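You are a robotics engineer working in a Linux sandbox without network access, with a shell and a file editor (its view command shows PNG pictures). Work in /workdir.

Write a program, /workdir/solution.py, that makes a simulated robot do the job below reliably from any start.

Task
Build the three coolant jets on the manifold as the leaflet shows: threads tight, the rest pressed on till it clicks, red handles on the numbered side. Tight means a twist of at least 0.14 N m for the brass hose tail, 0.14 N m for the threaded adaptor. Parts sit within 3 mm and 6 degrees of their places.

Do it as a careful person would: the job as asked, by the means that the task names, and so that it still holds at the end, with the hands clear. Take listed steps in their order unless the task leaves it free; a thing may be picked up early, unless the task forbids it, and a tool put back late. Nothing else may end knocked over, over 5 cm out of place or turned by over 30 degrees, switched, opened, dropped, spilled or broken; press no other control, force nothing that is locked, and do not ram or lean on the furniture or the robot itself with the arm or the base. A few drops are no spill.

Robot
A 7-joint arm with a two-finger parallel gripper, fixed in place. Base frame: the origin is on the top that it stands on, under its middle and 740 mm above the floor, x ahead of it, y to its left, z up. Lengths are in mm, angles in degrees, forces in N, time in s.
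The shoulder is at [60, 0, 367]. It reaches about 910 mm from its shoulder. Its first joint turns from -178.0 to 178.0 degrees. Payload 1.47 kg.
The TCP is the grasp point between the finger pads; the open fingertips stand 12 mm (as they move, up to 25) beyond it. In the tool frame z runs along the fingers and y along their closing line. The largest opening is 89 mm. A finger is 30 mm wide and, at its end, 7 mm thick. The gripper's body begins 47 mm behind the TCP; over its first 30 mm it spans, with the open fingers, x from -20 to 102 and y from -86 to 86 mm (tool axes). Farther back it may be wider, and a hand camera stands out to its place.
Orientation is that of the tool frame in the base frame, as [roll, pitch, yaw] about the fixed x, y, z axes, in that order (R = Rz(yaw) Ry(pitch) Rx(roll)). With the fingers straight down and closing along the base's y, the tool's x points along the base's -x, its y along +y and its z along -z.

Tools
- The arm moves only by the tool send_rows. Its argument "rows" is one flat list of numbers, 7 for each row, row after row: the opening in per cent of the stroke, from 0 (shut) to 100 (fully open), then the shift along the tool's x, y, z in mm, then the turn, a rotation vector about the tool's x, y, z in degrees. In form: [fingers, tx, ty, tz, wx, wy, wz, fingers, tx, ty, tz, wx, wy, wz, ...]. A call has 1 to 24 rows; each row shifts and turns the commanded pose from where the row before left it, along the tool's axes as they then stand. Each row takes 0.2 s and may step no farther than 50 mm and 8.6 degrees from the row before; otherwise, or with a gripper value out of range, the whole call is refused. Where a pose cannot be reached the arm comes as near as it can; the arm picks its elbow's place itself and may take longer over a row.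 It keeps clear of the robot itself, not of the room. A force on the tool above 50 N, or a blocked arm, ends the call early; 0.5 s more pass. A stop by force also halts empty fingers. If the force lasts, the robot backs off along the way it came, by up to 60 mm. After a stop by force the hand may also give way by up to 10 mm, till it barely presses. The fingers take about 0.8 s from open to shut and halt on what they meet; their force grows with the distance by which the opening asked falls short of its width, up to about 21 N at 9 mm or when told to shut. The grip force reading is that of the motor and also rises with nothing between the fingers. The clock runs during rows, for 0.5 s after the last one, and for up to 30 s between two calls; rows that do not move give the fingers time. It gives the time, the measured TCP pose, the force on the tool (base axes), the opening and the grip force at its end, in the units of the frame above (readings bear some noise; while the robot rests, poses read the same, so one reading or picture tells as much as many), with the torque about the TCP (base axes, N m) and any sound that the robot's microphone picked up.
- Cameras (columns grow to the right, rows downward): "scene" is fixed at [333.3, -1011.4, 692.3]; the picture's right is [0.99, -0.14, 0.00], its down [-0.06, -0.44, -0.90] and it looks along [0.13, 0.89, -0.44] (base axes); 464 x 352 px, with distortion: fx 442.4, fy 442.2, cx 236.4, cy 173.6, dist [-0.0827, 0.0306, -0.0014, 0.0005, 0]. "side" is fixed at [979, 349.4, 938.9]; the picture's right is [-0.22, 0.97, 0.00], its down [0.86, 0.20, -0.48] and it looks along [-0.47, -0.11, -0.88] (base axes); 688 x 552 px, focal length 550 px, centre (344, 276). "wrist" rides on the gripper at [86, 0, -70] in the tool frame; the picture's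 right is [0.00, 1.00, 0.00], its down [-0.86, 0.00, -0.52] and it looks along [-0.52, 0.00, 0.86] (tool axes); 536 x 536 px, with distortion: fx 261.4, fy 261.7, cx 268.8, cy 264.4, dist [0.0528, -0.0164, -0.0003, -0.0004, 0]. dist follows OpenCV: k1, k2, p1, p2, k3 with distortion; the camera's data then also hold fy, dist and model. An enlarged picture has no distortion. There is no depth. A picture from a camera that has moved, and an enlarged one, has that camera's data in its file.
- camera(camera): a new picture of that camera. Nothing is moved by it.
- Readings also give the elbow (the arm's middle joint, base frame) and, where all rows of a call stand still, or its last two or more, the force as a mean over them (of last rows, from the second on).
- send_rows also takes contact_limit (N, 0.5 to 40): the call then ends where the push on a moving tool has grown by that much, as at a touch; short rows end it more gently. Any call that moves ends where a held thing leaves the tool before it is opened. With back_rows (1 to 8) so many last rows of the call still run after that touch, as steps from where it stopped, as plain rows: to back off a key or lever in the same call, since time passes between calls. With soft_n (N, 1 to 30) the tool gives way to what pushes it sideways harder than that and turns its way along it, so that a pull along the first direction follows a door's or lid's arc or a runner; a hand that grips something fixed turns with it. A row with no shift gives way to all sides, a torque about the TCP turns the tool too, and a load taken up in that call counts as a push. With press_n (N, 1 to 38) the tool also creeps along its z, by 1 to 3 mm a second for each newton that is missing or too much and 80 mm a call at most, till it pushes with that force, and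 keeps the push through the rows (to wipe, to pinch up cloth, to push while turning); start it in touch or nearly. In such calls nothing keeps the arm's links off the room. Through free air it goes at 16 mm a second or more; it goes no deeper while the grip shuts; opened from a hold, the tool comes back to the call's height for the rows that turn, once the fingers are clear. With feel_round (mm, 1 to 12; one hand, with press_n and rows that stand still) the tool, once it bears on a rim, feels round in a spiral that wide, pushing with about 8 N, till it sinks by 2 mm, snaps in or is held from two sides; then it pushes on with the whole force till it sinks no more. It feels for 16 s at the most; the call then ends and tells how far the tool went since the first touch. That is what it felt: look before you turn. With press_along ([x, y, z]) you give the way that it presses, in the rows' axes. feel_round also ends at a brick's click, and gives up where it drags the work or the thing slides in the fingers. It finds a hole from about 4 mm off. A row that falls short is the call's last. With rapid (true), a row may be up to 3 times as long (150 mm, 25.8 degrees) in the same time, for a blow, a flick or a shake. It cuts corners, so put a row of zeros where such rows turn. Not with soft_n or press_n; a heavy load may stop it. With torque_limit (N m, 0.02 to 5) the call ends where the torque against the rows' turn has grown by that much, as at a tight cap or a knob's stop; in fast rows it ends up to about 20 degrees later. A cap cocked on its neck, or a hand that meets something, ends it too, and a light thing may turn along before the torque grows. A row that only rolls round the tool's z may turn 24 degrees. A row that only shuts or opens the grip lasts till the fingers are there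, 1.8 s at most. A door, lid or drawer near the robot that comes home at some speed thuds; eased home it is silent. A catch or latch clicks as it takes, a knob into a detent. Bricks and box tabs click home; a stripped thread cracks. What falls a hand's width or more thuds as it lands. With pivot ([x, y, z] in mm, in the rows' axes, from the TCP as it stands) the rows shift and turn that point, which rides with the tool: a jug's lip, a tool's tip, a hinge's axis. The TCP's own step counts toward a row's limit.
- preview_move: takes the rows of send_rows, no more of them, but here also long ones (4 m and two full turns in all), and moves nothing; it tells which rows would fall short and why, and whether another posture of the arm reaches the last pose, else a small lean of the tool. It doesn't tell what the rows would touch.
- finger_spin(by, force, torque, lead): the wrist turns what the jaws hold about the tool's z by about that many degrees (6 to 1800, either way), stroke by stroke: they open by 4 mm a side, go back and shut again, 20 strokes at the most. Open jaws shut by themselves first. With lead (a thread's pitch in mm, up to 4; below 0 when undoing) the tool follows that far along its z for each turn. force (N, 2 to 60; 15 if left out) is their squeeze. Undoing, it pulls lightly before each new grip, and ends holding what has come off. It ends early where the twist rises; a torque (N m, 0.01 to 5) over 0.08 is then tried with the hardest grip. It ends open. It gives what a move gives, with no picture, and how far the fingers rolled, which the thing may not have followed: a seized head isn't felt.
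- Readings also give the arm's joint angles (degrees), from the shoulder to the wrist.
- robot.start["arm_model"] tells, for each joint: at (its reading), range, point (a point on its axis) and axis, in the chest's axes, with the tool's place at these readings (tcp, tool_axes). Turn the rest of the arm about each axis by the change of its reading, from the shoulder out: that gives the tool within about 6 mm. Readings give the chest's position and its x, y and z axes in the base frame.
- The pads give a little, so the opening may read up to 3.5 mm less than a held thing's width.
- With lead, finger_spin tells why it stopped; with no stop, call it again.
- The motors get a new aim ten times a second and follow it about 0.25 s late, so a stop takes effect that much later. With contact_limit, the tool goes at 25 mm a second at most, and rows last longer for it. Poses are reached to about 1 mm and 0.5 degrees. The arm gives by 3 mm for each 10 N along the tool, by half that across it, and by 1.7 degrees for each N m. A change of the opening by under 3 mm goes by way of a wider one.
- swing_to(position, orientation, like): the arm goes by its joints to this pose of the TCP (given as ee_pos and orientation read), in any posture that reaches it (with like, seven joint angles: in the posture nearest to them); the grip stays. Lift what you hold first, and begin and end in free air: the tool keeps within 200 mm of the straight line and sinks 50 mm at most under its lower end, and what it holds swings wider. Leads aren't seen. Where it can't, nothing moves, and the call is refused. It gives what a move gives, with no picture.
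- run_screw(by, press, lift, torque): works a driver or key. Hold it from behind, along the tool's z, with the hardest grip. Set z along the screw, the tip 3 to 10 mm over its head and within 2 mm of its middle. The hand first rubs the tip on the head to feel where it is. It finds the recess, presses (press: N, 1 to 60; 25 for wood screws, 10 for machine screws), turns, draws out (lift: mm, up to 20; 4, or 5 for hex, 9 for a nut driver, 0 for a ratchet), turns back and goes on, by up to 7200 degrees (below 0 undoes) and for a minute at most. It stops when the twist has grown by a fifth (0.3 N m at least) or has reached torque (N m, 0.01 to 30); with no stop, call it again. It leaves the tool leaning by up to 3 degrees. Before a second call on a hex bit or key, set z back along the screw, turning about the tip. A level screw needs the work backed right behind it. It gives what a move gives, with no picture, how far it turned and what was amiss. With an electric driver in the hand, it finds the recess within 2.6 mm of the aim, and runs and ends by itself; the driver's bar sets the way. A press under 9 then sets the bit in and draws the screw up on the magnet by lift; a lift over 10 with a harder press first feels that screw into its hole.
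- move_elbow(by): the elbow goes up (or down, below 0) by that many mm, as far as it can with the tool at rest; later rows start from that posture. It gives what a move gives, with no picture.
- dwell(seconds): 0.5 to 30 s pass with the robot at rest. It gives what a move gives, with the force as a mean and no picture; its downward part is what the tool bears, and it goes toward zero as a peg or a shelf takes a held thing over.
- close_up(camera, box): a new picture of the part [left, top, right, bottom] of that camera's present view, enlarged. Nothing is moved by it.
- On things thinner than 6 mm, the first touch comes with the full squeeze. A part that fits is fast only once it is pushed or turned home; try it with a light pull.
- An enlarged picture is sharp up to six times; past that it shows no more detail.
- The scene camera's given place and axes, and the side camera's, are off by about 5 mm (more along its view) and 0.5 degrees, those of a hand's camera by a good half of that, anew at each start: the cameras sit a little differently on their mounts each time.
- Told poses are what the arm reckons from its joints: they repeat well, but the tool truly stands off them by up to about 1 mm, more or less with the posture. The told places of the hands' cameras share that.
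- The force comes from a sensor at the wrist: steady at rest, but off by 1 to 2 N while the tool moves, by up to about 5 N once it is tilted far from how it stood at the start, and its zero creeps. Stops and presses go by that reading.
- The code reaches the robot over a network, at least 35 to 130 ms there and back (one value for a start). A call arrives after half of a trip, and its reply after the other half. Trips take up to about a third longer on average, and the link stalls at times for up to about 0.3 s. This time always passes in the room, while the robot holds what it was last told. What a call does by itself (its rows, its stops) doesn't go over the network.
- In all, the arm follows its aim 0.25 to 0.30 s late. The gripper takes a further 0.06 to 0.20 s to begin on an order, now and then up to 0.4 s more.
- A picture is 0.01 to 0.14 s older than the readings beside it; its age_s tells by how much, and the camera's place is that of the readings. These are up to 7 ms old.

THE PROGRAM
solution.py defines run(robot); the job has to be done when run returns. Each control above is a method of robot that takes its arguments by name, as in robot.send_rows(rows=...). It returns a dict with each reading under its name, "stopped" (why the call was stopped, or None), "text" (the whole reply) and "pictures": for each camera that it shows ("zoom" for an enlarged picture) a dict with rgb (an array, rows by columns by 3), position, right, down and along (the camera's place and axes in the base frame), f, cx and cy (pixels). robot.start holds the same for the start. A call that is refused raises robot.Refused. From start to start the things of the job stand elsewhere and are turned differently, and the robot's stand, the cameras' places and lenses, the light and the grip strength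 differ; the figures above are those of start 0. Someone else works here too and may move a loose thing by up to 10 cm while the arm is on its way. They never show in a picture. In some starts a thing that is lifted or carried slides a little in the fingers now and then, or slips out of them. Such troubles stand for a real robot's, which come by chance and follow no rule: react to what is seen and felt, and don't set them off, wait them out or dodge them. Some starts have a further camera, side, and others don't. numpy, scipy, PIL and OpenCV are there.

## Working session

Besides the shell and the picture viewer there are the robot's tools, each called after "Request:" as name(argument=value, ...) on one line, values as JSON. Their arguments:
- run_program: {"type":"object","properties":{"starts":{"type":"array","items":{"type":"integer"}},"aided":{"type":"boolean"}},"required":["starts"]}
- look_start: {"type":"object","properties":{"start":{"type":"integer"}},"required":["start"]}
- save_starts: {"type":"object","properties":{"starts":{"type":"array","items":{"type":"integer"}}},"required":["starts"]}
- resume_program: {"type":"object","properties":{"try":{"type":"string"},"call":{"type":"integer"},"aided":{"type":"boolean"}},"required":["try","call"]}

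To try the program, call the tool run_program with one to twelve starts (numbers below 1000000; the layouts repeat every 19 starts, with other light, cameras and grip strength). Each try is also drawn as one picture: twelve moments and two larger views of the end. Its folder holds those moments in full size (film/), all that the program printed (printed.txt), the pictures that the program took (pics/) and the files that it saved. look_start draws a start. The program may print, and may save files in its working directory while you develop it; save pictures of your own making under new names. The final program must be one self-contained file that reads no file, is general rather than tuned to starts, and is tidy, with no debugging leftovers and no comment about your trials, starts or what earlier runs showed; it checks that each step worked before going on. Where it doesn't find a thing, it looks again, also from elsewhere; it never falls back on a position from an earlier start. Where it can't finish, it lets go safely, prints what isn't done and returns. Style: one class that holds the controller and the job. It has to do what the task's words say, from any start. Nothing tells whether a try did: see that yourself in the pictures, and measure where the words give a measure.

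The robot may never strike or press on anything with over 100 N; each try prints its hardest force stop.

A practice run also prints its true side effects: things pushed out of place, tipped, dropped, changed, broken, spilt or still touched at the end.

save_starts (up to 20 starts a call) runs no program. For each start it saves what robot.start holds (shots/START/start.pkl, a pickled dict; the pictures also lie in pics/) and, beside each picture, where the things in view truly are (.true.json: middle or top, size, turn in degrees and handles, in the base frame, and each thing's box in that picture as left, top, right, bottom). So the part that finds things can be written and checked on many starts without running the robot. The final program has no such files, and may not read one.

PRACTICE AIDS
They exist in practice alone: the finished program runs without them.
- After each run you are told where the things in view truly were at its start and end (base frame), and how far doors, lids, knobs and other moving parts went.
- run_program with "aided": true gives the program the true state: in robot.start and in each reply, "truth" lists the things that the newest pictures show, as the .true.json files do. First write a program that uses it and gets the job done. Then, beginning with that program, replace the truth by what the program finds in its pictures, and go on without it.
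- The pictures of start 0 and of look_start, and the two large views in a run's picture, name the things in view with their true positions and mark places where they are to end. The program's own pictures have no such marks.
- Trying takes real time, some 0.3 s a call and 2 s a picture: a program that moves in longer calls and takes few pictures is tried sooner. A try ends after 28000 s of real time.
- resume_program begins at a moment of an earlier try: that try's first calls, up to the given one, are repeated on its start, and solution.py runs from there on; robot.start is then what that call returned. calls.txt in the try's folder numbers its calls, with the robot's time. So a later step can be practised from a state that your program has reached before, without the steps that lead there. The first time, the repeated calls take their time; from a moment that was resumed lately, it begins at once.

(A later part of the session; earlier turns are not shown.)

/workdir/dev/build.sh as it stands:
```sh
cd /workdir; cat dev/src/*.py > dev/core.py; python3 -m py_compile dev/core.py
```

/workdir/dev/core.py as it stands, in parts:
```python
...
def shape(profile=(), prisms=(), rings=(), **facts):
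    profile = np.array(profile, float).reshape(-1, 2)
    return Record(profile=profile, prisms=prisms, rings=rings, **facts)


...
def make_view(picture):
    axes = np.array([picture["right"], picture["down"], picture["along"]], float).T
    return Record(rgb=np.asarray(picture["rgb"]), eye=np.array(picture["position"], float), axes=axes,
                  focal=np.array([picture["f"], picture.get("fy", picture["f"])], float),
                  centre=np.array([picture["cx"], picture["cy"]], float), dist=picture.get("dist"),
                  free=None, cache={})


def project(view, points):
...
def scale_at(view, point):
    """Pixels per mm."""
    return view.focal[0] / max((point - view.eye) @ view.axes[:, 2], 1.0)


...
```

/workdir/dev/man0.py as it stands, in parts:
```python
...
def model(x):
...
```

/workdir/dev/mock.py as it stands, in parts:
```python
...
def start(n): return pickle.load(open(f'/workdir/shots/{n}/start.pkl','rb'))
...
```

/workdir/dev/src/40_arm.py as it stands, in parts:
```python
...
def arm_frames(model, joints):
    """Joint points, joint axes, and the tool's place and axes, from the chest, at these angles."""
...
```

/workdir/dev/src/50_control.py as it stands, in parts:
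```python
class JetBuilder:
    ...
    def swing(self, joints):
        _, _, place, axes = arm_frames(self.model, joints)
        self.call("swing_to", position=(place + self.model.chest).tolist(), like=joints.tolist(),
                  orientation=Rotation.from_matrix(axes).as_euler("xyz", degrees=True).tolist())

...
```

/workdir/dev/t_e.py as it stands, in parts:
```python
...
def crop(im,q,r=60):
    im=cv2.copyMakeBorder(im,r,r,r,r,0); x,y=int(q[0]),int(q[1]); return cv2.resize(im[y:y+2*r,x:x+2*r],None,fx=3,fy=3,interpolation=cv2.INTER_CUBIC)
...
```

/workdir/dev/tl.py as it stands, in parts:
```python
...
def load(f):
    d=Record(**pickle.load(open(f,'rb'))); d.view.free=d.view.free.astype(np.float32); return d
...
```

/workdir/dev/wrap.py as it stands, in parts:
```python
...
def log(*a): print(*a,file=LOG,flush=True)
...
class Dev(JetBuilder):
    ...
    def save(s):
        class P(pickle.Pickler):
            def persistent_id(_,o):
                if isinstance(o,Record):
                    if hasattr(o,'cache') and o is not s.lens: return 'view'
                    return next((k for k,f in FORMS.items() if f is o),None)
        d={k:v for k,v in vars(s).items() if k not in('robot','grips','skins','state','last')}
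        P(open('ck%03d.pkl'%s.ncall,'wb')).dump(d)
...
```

```bash
cd /workdir; cat dev/pv.py; python - <<'E'
import glob,re
L=open('/workdir/runs/041_start303/calls.txt').read().split('\n')
print(L[:3])
prev=0
out=[]
for l in L:
    p=l.split()
    if len(p)>=4 and p[0].isdigit() and p[3] in('dwell','swing_to'): out.append(' '.join(p))
print(out)
print(sorted(int(f.split('/')[-1].split('_')[0]) for f in glob.glob('/workdir/runs/041_start303/pics/*.png')))
E
ls runs/041_start303/film
```

```text
# views from the pics of a pure run
from mock import *
def pview(run,n):
    j=json.load(open(f'/workdir/runs/{run}/pics/{n:03d}_zoom.json')); j['rgb']=cv2.imread(f'/workdir/runs/{run}/pics/{n:03d}_zoom.png')[...,::-1].copy()
    v=make_view(j); v.free=np.ones(v.rgb.shape[:2],np.float32); return v
def set_man(s,foot,yaw):
    ax=turn(2,yaw); foot=np.array(foot,float); s.manifold=Record(form=MANIFOLD,foot=foot,axes=ax); s.strip=Record(form=STRIP,foot=foot-ax[:,1]*98.8,axes=ax)
    s.fixtures[:3]=solids_of(s.manifold)+solids_of(s.strip)
def recal(s,v):
    f=refine(v,MANIFOLD,s.manifold.foot,s.manifold.axes,np.eye(3)[:2],[],4,(4,3,2,1.2)); v.eye=v.eye-(f.foot-s.manifold.foot); return f.foot-s.manifold.foot
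['1 7.3 s swing_to', '2 7.4 s preview_move', '3 9.1 s send_rows']
['1 7.3 s swing_to', '88 275.0 s swing_to', '349 747.4 s dwell', '428 842.8 s dwell', '433 852.6 s swing_to', '623 1149.0 s dwell', '636 1165.0 s swing_to', '669 1230.4 s dwell', '674 1238.4 s swing_to', '697 1283.4 s swing_to']
[0, 0, 0, 5, 9, 12, 17, 20, 26, 30, 34, 38, 42, 48, 54, 58, 63, 73, 79, 106, 113, 122, 128, 153, 157, 166, 171, 196, 201, 209, 220, 228, 233, 258, 261, 271, 284, 288, 296, 306, 314, 328, 331, 340, 351, 359, 373, 377, 380, 394, 438, 447, 457, 461, 478, 481, 491, 500, 508, 522, 525, 533, 546, 550, 558, 567, 575, 592, 595, 603, 616, 619, 628, 642, 645, 653, 662, 676, 679, 687, 691, 699, 710, 726, 729, 738, 750, 758, 771, 802, 832, 863, 893, 926]
00_0s.png
01_42s.png
02_119s.png
03_199s.png
04_280s.png
05_394s.png
06_491s.png
07_672s.png
08_922s.png
09_1200s.png
10_1335s.png
11_1514s.png
```

View /workdir/runs/041_start303/film.png

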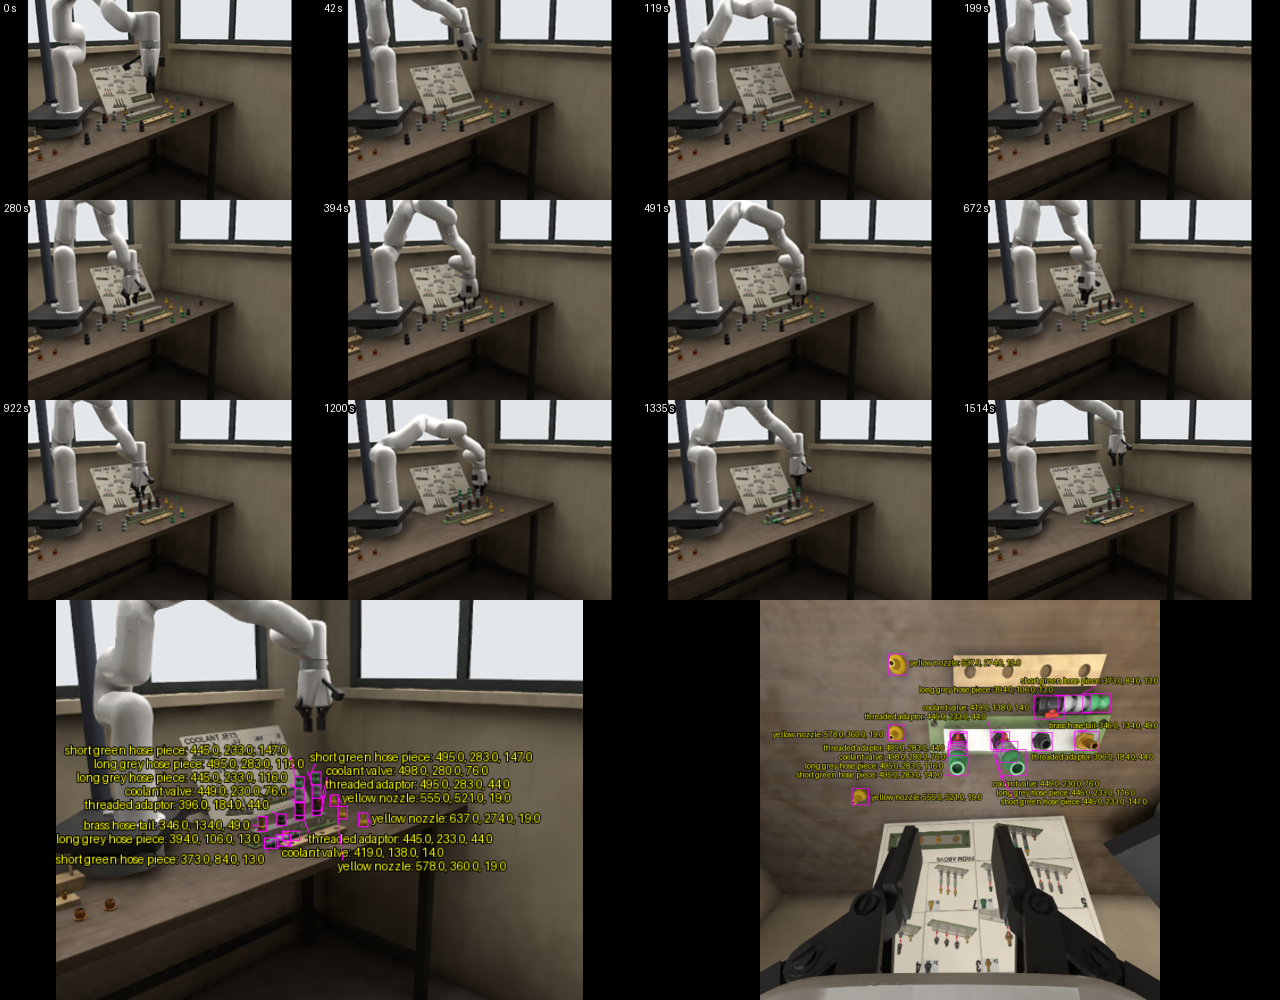

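```bash
cd /workdir; cat > dev/pm.py <<'E'
import sys,cv2,numpy as np,json
run=sys.argv[1]; ims=[]
for n in map(int,sys.argv[2:]):
    im=cv2.resize(cv2.imread(f'/workdir/runs/{run}/pics/{n:03d}_zoom.png'),(300,300)); cv2.putText(im,str(n),(5,20),0,.7,(0,255,0),2); ims.append(im)
    j=json.load(open(f'/workdir/runs/{run}/pics/{n:03d}_zoom.json')); print(n,np.round(j['position']),np.round(j['along'],2))
while len(ims)%6: ims.append(ims[0]*0)
cv2.imwrite('/workdir/m1.png',np.vstack([np.hstack(ims[i:i+6]) for i in range(0,len(ims),6)]))
E
python dev/pm.py 041_start303 595 603 616 619 628 642 645 653 662 676 679 687 691 699 710 726 729 738 750 758 771 802 832 926; sed -n 615,700p runs/041_start303/calls.txt | awk '{printf "%s:%s:%s ", $1,$2,substr($4,1,5)}'
```

```text
595 [656. 105. 160.] [-0.52 -0.   -0.86]
603 [455. 124. 266.] [-0.37  0.36 -0.85]
616 [454. 124. 281.] [-0.36  0.36 -0.86]
619 [716. 210. 159.] [-0.5  -0.13 -0.86]
628 [505. 173. 265.] [-0.37  0.36 -0.86]
642 [505. 175. 282.] [-0.36  0.36 -0.86]
645 [650. 598. 199.] [ 0.04  0.03 -1.  ]
653 [535. 436. 199.] [ 0.04  0.04 -1.  ]
662 [578. 477. 158.] [-0.38 -0.35 -0.85]
676 [558. 226. 279.] [-0.39  0.35 -0.85]
679 [570. 324. 279.] [-0.46 -0.25 -0.86]
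687 [524. 351. 415.] [-0.25 -0.19 -0.95]
691 [566. 449. 159.] [-0.4   0.33 -0.85]
699 [563. 533. 159.] [-0.36 -0.37 -0.86]
710 [430. 536. 148.] [ 0.47 -0.41 -0.78]
726 [495. 466. 343.] [-0.22 -0.23 -0.95]
729 [586. 558. 147.] [-0.59 -0.21 -0.78]
738 [468. 434. 196.] [ 0.39  0.41 -0.82]
750 [550. 525. 158.] [-0.35 -0.39 -0.86]
758 [555. 224. 266.] [-0.37  0.36 -0.86]
771 [554. 224. 280.] [-0.36  0.36 -0.86]
802 [553. 224. 279.] [-0.36  0.36 -0.86]
832 [553. 224. 280.] [-0.36  0.35 -0.86]
926 [553. 223. 280.] [-0.36  0.36 -0.86]
615:1133.3:close 616:1133.8:previ 617:1135.2:send_ 618:1138.7:send_ 619:1139.9:send_ 620:1141.7:send_ 621:1141.8:previ 622:1146.4:send_ 623:1149.0:dwell 624:1151.2:send_ 625:1152.6:send_ 626:1152.8:previ 627:1154.2:send_ 628:1154.3:close 629:1154.7:previ 630:1158.1:send_ 631:1158.2:close 632:1160.8:send_ 633:1161.6:send_ 634:1161.7:previ 635:1163.4:send_ 636:1165.0:swing 637:1165.1:previ 638:1167.1:send_ 639:1167.2:close 640:1176.5:send_ 641:1176.6:previ 642:1180.4:send_ 643:1180.5:close 644:1183.5:previ 645:1184.9:send_ 646:1188.4:send_ 647:1189.7:send_ 648:1191.5:send_ 649:1191.6:previ 650:1195.6:send_ 651:1195.7:close 652:1200.0:previ 653:1201.4:send_ 654:1203.2:send_ 655:1205.5:send_ 656:1206.7:send_ 657:1208.7:send_ 658:1209.8:send_ 659:1209.9:previ 660:1214.1:send_ 661:1214.2:close 662:1216.5:previ 663:1217.9:send_ 664:1221.4:send_ 665:1223.2:send_ 666:1225.0:send_ 667:1225.2:previ 668:1227.8:send_ 669:1230.4:dwell 670:1232.7:send_ 671:1234.2:send_ 672:1234.3:previ 673:1236.4:send_ 674:1238.4:swing 675:1238.6:previ 676:1241.0:send_ 677:1241.1:close 678:1246.5:previ 679:1249.0:send_ 680:1249.1:close 681:1253.5:previ 682:1254.9:send_ 683:1258.4:send_ 684:1260.1:send_ 685:1261.9:send_ 686:1262.4:previ 687:1267.0:send_ 688:1267.1:close 689:1269.5:previ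 690:1270.9:send_ 691:1272.7:send_ 692:1274.9:send_ 693:1276.1:send_ 694:1278.1:send_ 695:1278.3:previ 696:1280.7:send_ 697:1283.4:swing 698:1283.6:previ 699:1286.6:send_ 700:1286.8:close 
```

View /workdir/m1.png

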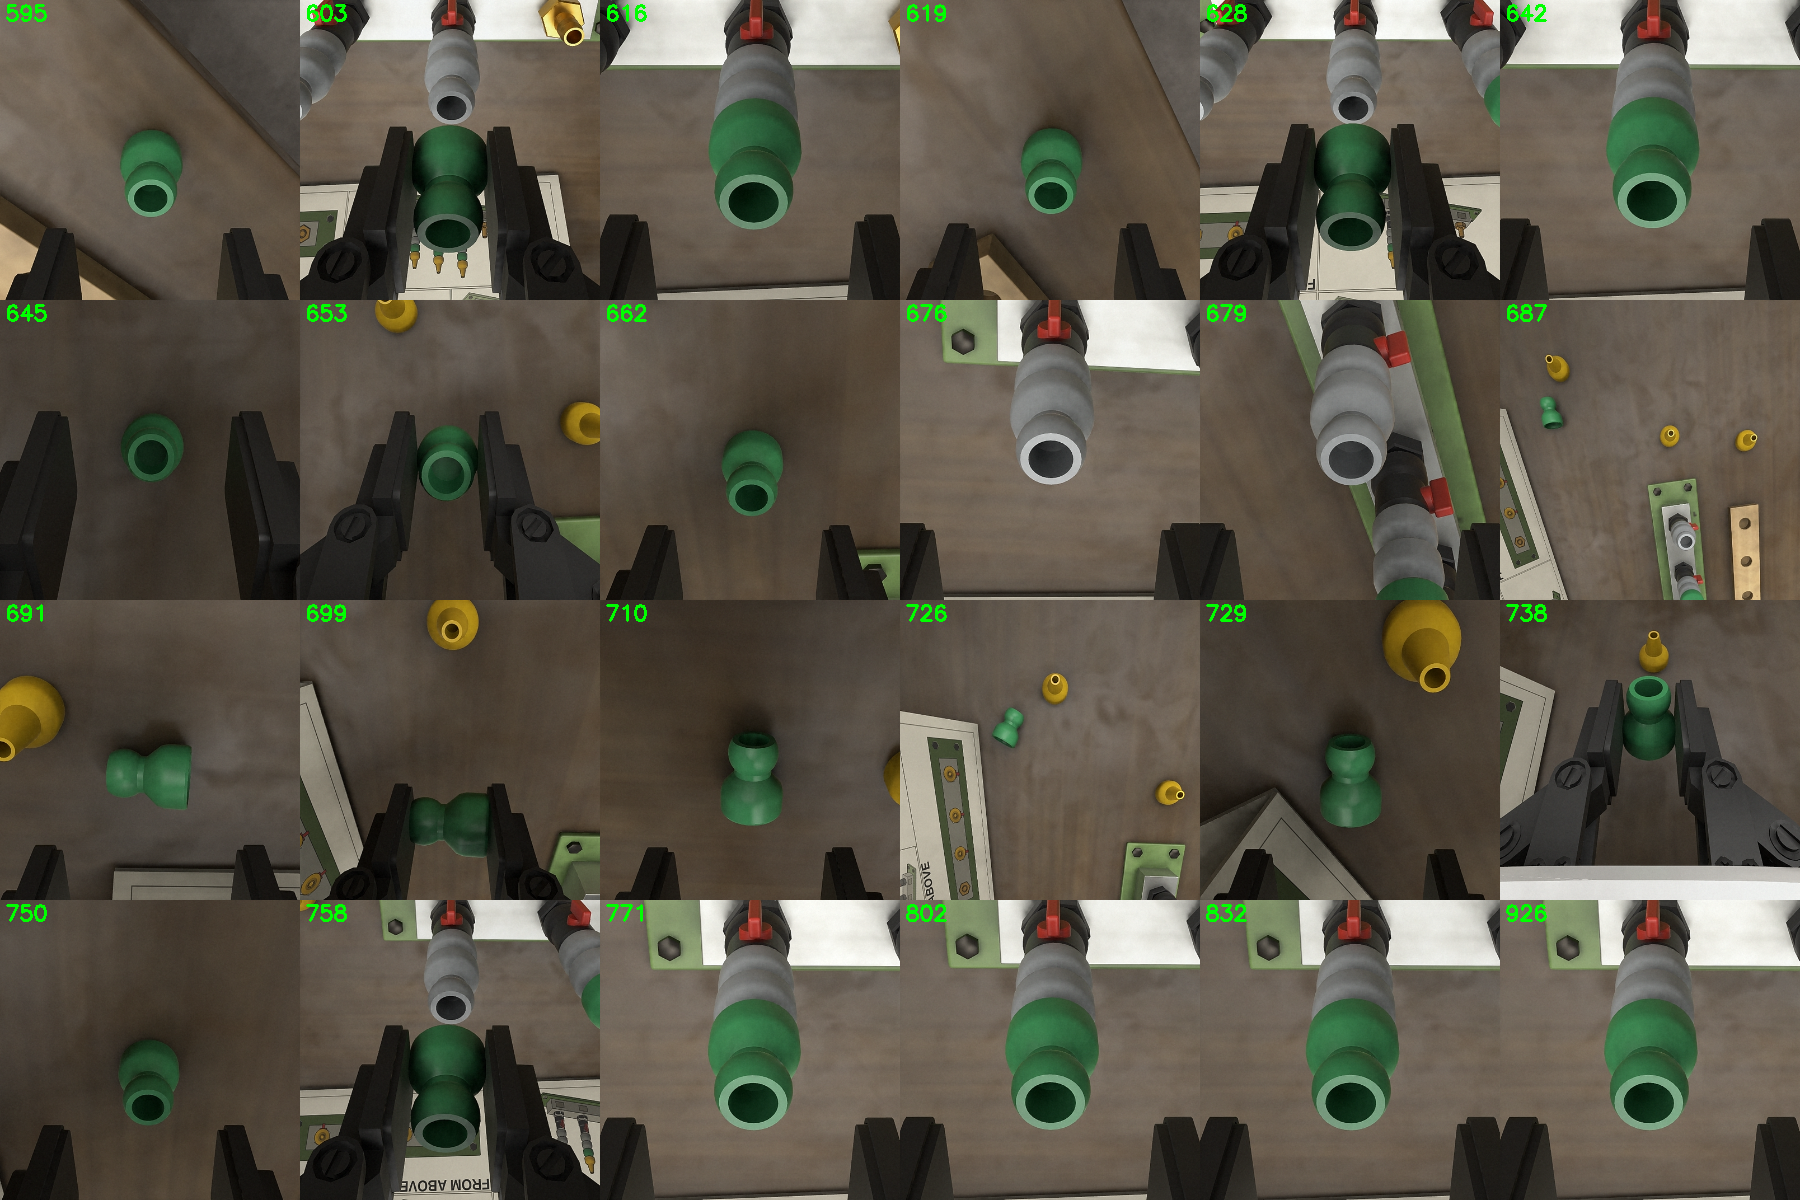

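```bash
cd /workdir; ls -a runs/041_start303 runs/041_start303/pics | head -20; python - <<'E'
from PIL import Image
a=[Image.open('/workdir/runs/041_start303/film/'+f) for f in ('09_1200s.png','10_1335s.png')]
print(a[0].size)
c=Image.new('RGB',(1500,750))
for i,im in enumerate(a): c.paste(im.crop((40,60,300,320)).resize((750,750),Image.LANCZOS),(750*i,0))
c.save('/workdir/m2.png')
E
sed -n 700,725p runs/041_start303/calls.txt | awk '{printf "%s:%s:%s ", $1,$2,substr($4,1,5)}'; cat runs/041_start303/pics/738_zoom.json
```

```text
runs/041_start303:
.
..
calls.txt
film
film.png
pics
printed.txt
solution.py

runs/041_start303/pics:
.
..
000_scene.json
000_scene.png
000_side.json
000_side.png
000_wrist.json
000_wrist.png
005_zoom.json
(640, 400)
700:1286.8:close 701:1288.9:previ 702:1290.4:send_ 703:1293.9:send_ 704:1295.1:send_ 705:1296.9:send_ 706:1297.0:previ 707:1302.0:send_ 708:1302.1:close 709:1304.4:send_ 710:1305.4:send_ 711:1306.4:send_ 712:1307.5:send_ 713:1308.5:send_ 714:1309.5:send_ 715:1310.5:send_ 716:1311.5:send_ 717:1312.5:send_ 718:1313.6:send_ 719:1314.6:send_ 720:1316.4:send_ 721:1316.5:close 722:1318.3:send_ 723:1319.5:send_ 724:1320.5:send_ 725:1321.5:send_ {"position": [467.5, 434.0, 196.0], "right": [0.7259, -0.6878, 0.0003], "down": [-0.5668, -0.5983, -0.5664], "along": [0.3897, 0.411, -0.8241], "f": 451.4, "cx": 275.6, "cy": 81.6, "age_s": 0.04}
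```

View /workdir/m2.png

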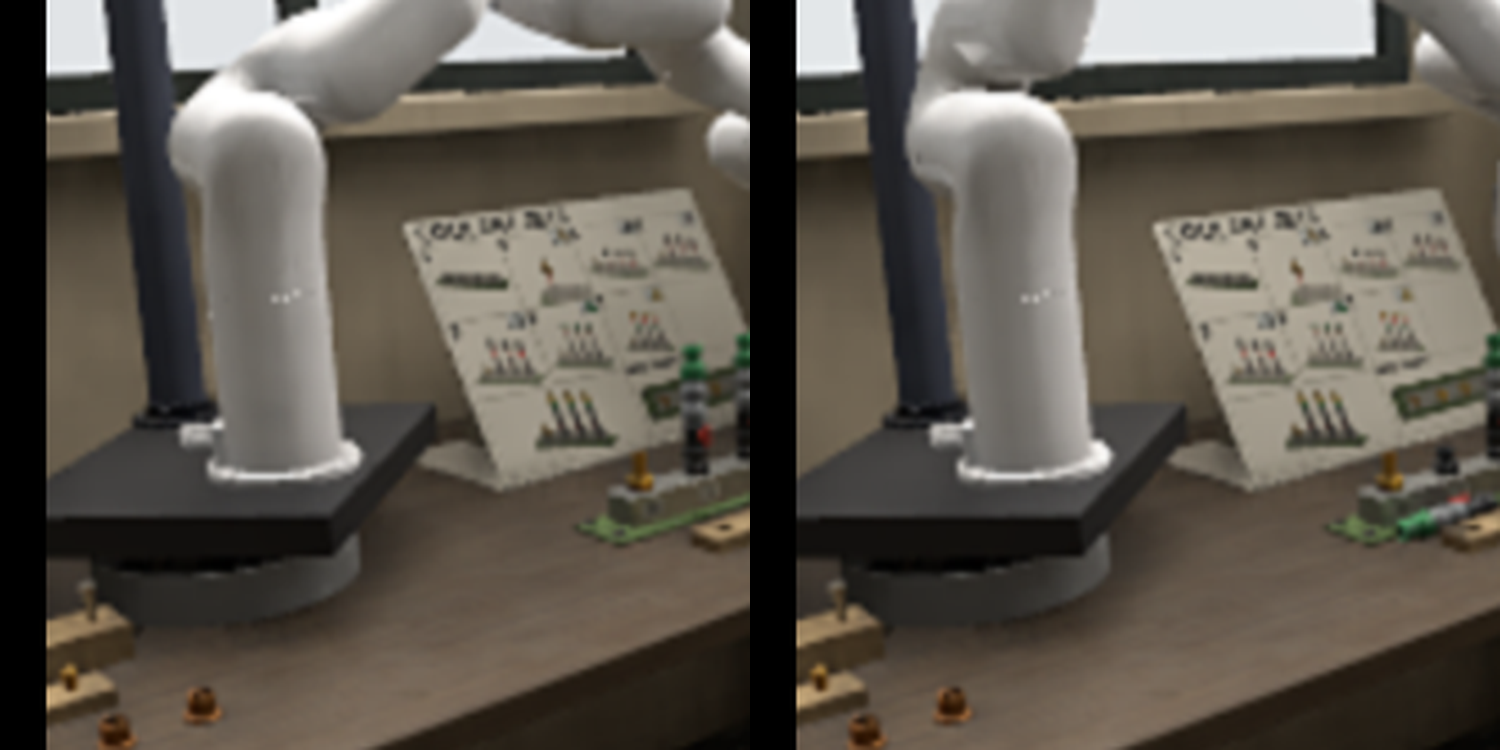

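```bash
cd /workdir; cat > solution.py <<'E'
import sys
sys.path.insert(0,'/workdir/dev')
from wrap import *
def run(robot):
    s=Dev(robot); out=[]
    for J in ([-75,0,0,100,0,0,0],[-75,10,0,130,0,-45,0],[-75,0,0,100,90,-45,0],[-30,0,0,100,0,0,0],[0,10,0,130,0,-45,0],[0,-10,0,100,0,60,0],[0,0,0,100,180*.9,-45,0]):
        try: s.swing(np.array(J,float))
        except Setback as e: log(e); continue
        pts,_,tcp,_=arm_frames(s.model,s.joints); pts=pts+s.model.chest
        for cam in ('scene','side'):
            lens=make_view(robot.start['pictures'][cam]); c=project(lens,(pts[5]*2+pts[3])/3); side=620*scale_at(lens,pts[5])
            H,W=lens.rgb.shape[:2]; side=min(side,H); x=np.clip(c[0]-side/2,0,W-side); y=np.clip(c[1]-side/2,0,H-side)
            r=robot.close_up(camera=cam,box=[int(x),int(y),int(x+side),int(y+side)])
            out.append((cam,s.joints,s.tcp,s.axes,r['pictures']['zoom']))
    pickle.dump((s.model,out),open('arm.pkl','wb'))
E
```

```text
(no output)
```

Request:
run_program(starts=[0], aided=true)

```text
start 0: the program ran to its end; ended at 21 s after 21 calls; force stops 0; side effects: none; picture: runs/042_start0/film.png
truly, at the start (base frame, mm): brass hose tail middle [272.0, 298.0, 23.0], turned -43.0 degrees; threaded adaptor middle [488.0, 112.0, 18.0], turned 27.0 degrees; threaded adaptor middle [224.0, -17.0, 18.0], turned 42.0 degrees; threaded adaptor middle [722.0, 423.0, 18.0], turned -60.0 degrees; coolant valve middle [372.0, 303.0, 25.0], turned 23.0 degrees; coolant valve middle [243.0, 76.0, 25.0], turned 172.0 degrees; coolant valve middle [357.0, 38.0, 25.0], turned 20.0 degrees; long grey hose piece middle [248.0, 228.0, 26.0], turned -33.0 degrees; long grey hose piece middle [164.0, -104.0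, 26.0], turned -154.0 degrees; long grey hose piece middle [282.0, 21.0, 26.0], turned -132.0 degrees; short green hose piece middle [564.0, 328.0, 16.0], turned 102.0 degrees; short green hose piece middle [585.0, 448.0, 16.0], turned -13.0 degrees; short green hose piece middle [547.0, 551.0, 16.0], turned 122.0 degrees; yellow nozzle middle [506.0, 402.0, 19.0], turned 159.0 degrees; yellow nozzle middle [646.0, 463.0, 19.0], turned -15.0 degrees; yellow nozzle middle [671.0, 292.0, 19.0], turned 113.0 degrees
truly, at the end (base frame, mm): brass hose tail middle [272.0, 298.0, 23.0], turned -43.0 degrees; threaded adaptor middle [488.0, 112.0, 18.0], turned 27.0 degrees; threaded adaptor middle [224.0, -17.0, 18.0], turned 42.0 degrees; threaded adaptor middle [722.0, 423.0, 18.0], turned -60.0 degrees; coolant valve middle [372.0, 303.0, 25.0], turned 23.0 degrees; coolant valve middle [243.0, 76.0, 25.0], turned 172.0 degrees; coolant valve middle [357.0, 38.0, 25.0], turned 20.0 degrees; long grey hose piece middle [248.0, 228.0, 26.0], turned -33.0 degrees; long grey hose piece middle [164.0, -104.0, 26.0], turned -154.0 degrees; long grey hose piece middle [282.0, 21.0, 26.0], turned -132.0 degrees; short green hose piece middle [564.0, 328.0, 16.0], turned 102.0 degrees; short green hose piece middle [585.0, 448.0, 16.0], turned -13.0 degrees; short green hose piece middle [547.0, 551.0, 16.0], turned 122.0 degrees; yellow nozzle middle [506.0, 402.0, 19.0], turned 159.0 degrees; yellow nozzle middle [646.0, 463.0, 19.0], turned -15.0 degrees; yellow nozzle middle [671.0, 292.0, 19.0], turned 113.0 degrees
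```

```bash
cd /workdir && cp dev/pure_v2.py solution.py && sh dev/build.sh && cmp dev/core.py dev/pure_v2.py && wc -l dev/src/*.py && ls runs | tail -20 && ls runs/042_start0
```

```text
   90 dev/src/10_head.py
  122 dev/src/20_shapes.py
  184 dev/src/30_vision.py
  167 dev/src/35_parts.py
  222 dev/src/40_arm.py
  346 dev/src/50_control.py
  116 dev/src/60_survey.py
  131 dev/src/65_map.py
  550 dev/src/70_job.py
    3 dev/src/99_run.py
 1931 total
037_start211
037_start215
037_start217
037_start218
038_start207
039_start207
040_start207
041_start300
041_start301
041_start302
041_start303
041_start304
041_start305
041_start306
041_start307
041_start308
041_start309
041_start310
041_start311
042_start0
arm.pkl
calls.txt
film
film.png
log.txt
pics
printed.txt
solution.py
```

```bash
cd /workdir && cat dev/src/40_arm.py
```

```text
# The arm and what is in its way

def arm_frames(model, joints):
    """Joint points, joint axes, and the tool's place and axes, from the chest, at these angles."""
    axes, shift = np.eye(3), np.zeros(3)
    points, lines = [], []
    for point, line, step in zip(model.points, model.axes, rotvec(model.axes * (joints - model.at)[:, None])):
        points.append(axes @ point + shift)
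        lines.append(axes @ line)
        shift = shift + axes @ (point - step @ point)
        axes = axes @ step
    return np.array(points), np.array(lines), axes @ model.tcp + shift, axes @ model.tool


def follow(model, joints, poses, rounds=8, slack=0.0):
    """The joint angles and joint points along poses, by least joint motion; None if out of reach."""
    track, (low, high) = [], model.limits.T
    for place, axes in zip(poses[:, :3] - model.chest, tool_axes(poses)):
        for attempt in range(rounds + 1):
            points, lines, tcp, tool = arm_frames(model, joints)
            error = np.r_[(place - tcp) / 300, Rotation.from_matrix(axes @ tool.T).as_rotvec()]
            if length(error) < 0.004:
                break
            if attempt == rounds:
                return None
            jacobian = np.vstack([np.cross(lines, tcp - points).T / 300, lines.T])
            step = jacobian.T @ np.linalg.solve(jacobian @ jacobian.T + 4e-4 * np.eye(6), error)
            joints = joints + np.degrees(step / max(1.0, abs(step).max() / 0.4))
        if (joints < low - slack).any() or (joints > high + slack).any():
            return None
        track.append((joints, points + model.chest))
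    return np.array([joints for joints, _ in track]), np.array([points for _, points in track])


def in_steps(poses, step=45.0, angle=8.0):
    """The poses after the first, with more between them so that no step is longer than given."""
    dense = []
    for start, end in zip(poses[:-1], poses[1:]):
        change = end - start
        count = int(np.ceil(max(length(change[:3]) / step, length(change[3:]) / angle, 1e-6)))
        dense.extend(start + change * (k + 1) / count for k in range(count))
    return np.array(dense)


def hand_boxes(gap):
    """Boxes (low corner, high corner) in the tool frame that enclose the hand at this opening."""
    tip = FINGERTIP - 55 + np.sqrt(55 ** 2 - (gap / 2 - 8.2) ** 2) + 0.2
    boxes = [((-22, -52, -90), (30, 52, -47)), ((-36, -52, -150), (36, 52, -90)),
             ((-58, -19, -127), (-34, 19, -88)), ((70, -15, -108), (106, 15, -60)),
             ((30, -6, -130), (80, 6, -95)), ((-40, -40, -290), (40, 40, -150))]
    for side in (1, -1):
        for half, out, low, high in ((15, 7, -13, 0), (15, 14, -42, -13), (16, 24, -55, -42), (9, 50, -85, -55)):
            inner, outer = sorted((side * gap / 2, side * (gap / 2 + out)))
            boxes.append(((-half, inner, tip + low), (half, outer, tip + high)))
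    return np.array(boxes, float)


def skin(boxes):
    """Points on the faces of boxes, the closer together the nearer a box is to the fingertips."""
    points = []
    for low, high in boxes:
        counts = np.ceil((high - low) / np.interp(high[2], [-150, -90, 0], [30, 14, 8])).astype(int) + 1
        grid = np.stack(np.meshgrid(*map(np.linspace, low, high, counts)), -1).reshape(-1, 3)
        points.append(grid[(np.isclose(grid, low) | np.isclose(grid, high)).any(1)])
    return np.vstack(points)


def solid(centre, half, axes=np.eye(3), radius=0.0, owner=None):
    """A box, widened all round its z by a radius."""
    centre, half = np.array(centre, float), np.array(half, float)
    extent = abs(axes) @ (half + [radius, radius, 0])
    return Record(centre=centre, half=half, axes=axes, radius=radius, owner=owner,
                  low=centre - extent, high=centre + extent)


def solids_of(thing):
    """Solids that enclose a thing."""
    form, solids = thing.form, []
    if len(form.profile):
        half = form.height / 2
        solids.append(solid(thing.foot + thing.axes[:, 2] * half, (0, 0, half), thing.axes,
                            form.profile[:, 1].max(), thing))
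    for corners, low, high in form.prisms:
        first, last = np.r_[corners.min(0), low], np.r_[corners.max(0), high]
        centre, half = thing.foot + thing.axes @ (first + last) / 2, (last - first) / 2
        if len(corners) == 4:
            solids.append(solid(centre, half, thing.axes, 0, thing))
        else:
            solids.append(solid(centre, half * UP, thing.axes, length(corners).max(), thing))
    return solids


def corners_of(body):
    """Points whose hull is a solid, with more between its ends."""
    rim = level(np.arange(0, 360, 22.5))
    rim = rim * body.radius + np.sign(rim.round(3)) * body.half
    return np.vstack([rim + UP * z for z in np.linspace(-1, 1, 9) * body.half[2]]) @ body.axes.T + body.centre


def distances(clouds, solids, cap=30.0):
    """The least distance from each cloud of points to each solid, up to a cap."""
    result = np.full((len(clouds), len(solids)), cap)
    low, high = clouds.min(1), clouds.max(1)
    for k, body in enumerate(solids):
        near = ((low < body.high + cap) & (high > body.low - cap)).all(1)
        if near.any():
            local = np.maximum(abs((clouds[near] - body.centre) @ body.axes) - body.half, 0)
            side = np.maximum(np.hypot(local[..., 0], local[..., 1]) - body.radius, 0)
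            result[near, k] = np.minimum(np.hypot(side, local[..., 2]).min(1), cap)
    return result


def carried(points, poses):
    """Where points of the tool frame are at each pose."""
    return points @ np.swapaxes(tool_axes(poses), 1, 2) + poses[:, None, :3]


def grips_of(form):
    """Ways to hold a part that squeeze it squarely, the best first.

    A grip gives the part's foot in the tool frame and the tool's tilt at which the part is upright.
    The direct ones are fit for mounting it; those that lay it can only move it on its side. One that
    takes a lying part by its ends gives the part's middle and the tool's own tilt instead.
    """
    along, across = np.meshgrid(np.arange(0.25, form.height, 0.5), np.arange(-12, 12.1))
    radius = np.interp(along, *form.profile.T)
    radius[threaded(form) & (along > 10) & (along < 21)] = 12.5
    half = np.sqrt(np.maximum(radius ** 2 - across ** 2, 0))
    grips = []
    leaning = MOST_TILT + np.arange(0, form.lean + 1, 4)
    for tilt in (0, 12, -12, 24, -24, 34, -34, 44, -42, 54, 60, *leaning, 90, 106, 125, -90, -106):
        up, side = turn(1, -tilt) @ -UP, turn(1, -tilt)[:, 0] * (1 if tilt >= 0 else -1)
        corner = np.array([-15 if tilt >= 0 else 15, 0, FINGERTIP])
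        lays = abs(tilt) > MOST_TILT + form.lean or tilt < LEAST_TILT
        heights = np.union1d(np.arange(2, 42, 4 if abs(tilt) < 60 else 2), form.grip)
        for height in np.arange(-14, 30, 4) if lays else heights:
            for offset in np.arange(-3, 22, 6) if abs(tilt) < 60 else np.arange(-15, 7, 1.0):
                foot = corner - up * height + side * offset
                x, z = (foot[k] + up[k] * along + side[k] * across for k in (0, 2))
                beyond = np.maximum(abs(x) - 15, z - FINGERTIP)
                width = 2 * half[beyond < 1].max(initial=0)
                cover = -beyond[(across == 0) & (2 * half > width - 0.8)]
                if width > 12 and (cover > 1).sum() >= 5:
                    contact = np.clip(np.clip(cover, 0, 6).sum() / 12, 1.5, 10)
                    direct = tilt == 0 and height == form.grip and abs(foot[0]) < 7
                    cost = (10 * (not direct) + 10 * lays + abs(tilt) / 12 + (26 - width) / 6 + 6 / contact
                            + abs(height - form.grip) / 30 + abs(foot[0]) / 10 * (tilt == 0))
                    grips.append(Record(tilt=tilt, foot=foot, width=width, direct=direct, lays=lays, ends=False,
                                        cost=cost))
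        for offset in (0, 4, -4, -8) if abs(tilt) < 55 else ():
            middle = corner + up * 9.5 + side * (max(0.0, 15 - 0.38 * abs(tilt)) + offset)
            grips.append(Record(tilt=tilt, middle=middle, width=form.height, direct=False, lays=True, ends=True,
                                cost=27 + abs(tilt) / 12 + abs(offset) / 4))
    return sorted(grips, key=lambda grip: grip.cost)


def grip_poses(part, grip):
    """The tool poses at which a grip takes a part as it stands or lies."""
    axis, form, tilts = part.axes[:, 2], part.form, grip.tilt
    own = heading(part.axes[:, 0])
    if grip.ends:
        yaws = heading(axis) + np.array([] if standing(part) else [90, -90])
    elif not standing(part):
        yaws, tilts = heading(axis) + np.array([180, 0]), grip.tilt + np.array([-1, 1]) * lean_of(part)
    elif threaded(form):
        yaws = own + np.arange(30, 390, 60.0)
    elif form is VALVE and grip.direct:
        yaws = own + 90 + np.array([0, 8, -8, 15, -15])
    else:
        yaws = own + np.arange(0, 360, 15.0)
    poses = np.c_[np.zeros((len(yaws), 3)), yaws, np.broadcast_to(tilts, yaws.shape)]
    place, in_tool = (middle_of(part), grip.middle) if grip.ends else (part.foot, grip.foot)
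    poses[:, :3] = place - tool_axes(poses) @ in_tool
    if grip.ends:
        poses[:, 2] += max(0.0, points_of(part)[:, 2].min() + 11.5 - place[2])
    return poses[(poses[:, 4] > LEAST_TILT - 4) & (poses[:, 4] <= MOST_TILT)]


def placing_pose(held, place, yaw):
    """The tool pose that stands a held part on a place, or lays it there if the tool can't tilt so far."""
    upright = np.degrees(np.arctan2(held.axes[0, 2], -held.axes[2, 2]))
    tilt, anchor = np.clip(upright, LEAST_TILT, MOST_TILT), held.foot
    if abs(held.axes[1, 2]) > 0.7:
        tilt, anchor = held.tilt, middle_of(held)
    elif abs(upright - tilt) > held.form.lean + 5:
        tilt, anchor = upright - np.sign(upright) * LYING_LEAN, middle_of(held)
    pose = np.array([0, 0, 0, yaw, tilt])
    pose[:3] = np.r_[(place - tool_axes(pose) @ anchor)[:2], place[2] - lowest(points_of(held), pose)]
    return pose


def lowest(points, pose):
    return (points @ tool_axes(pose)[2]).min() + pose[2]


def hover_over(pose, points, way=UP):
    """The pose at travelling height from which to come in on a pose."""
    return np.r_[pose[:3] + way / way[2] * max(TRAVEL_FLOOR - lowest(points, pose), 25), pose[3:]]


def ways_in(pose, points):
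    """Ways to come in on a pose: straight down, along the fingers, or along the bench and under something."""
    yield [hover_over(pose, points), pose]
    if abs(pose[4]) > 5:
        back = -tool_axes(pose)[:, 2]
        yield [hover_over(pose, points, back), pose]
        aside = np.r_[pose[:3] + 60 * unit(back * [1, 1, 0]) + 4 * UP, pose[3:]]
        yield [hover_over(aside, points), aside, pose]


def blocked(eye, targets, solids):
    """Which targets a solid hides from an eye."""
    steps = np.r_[np.arange(12, 130, 9), np.arange(135, 420, 24)][:, None]
    steps = np.minimum(steps, length(eye - targets)[:, None, None])
    return distances(targets[:, None] + unit(eye - targets)[:, None] * steps, solids, 1.0).min(1) < 1


STAND = [solid((-5, 45, 80), (136, 176, 21)), solid((0, 0, 30), (0, 0, 30), radius=112),
         solid((60, 0, 108), (0, 0, 8), radius=66), solid((60, 0, 265), (0, 0, 165), radius=56),
         solid((-95, 170, 600), (0, 0, 500), radius=45)]
```

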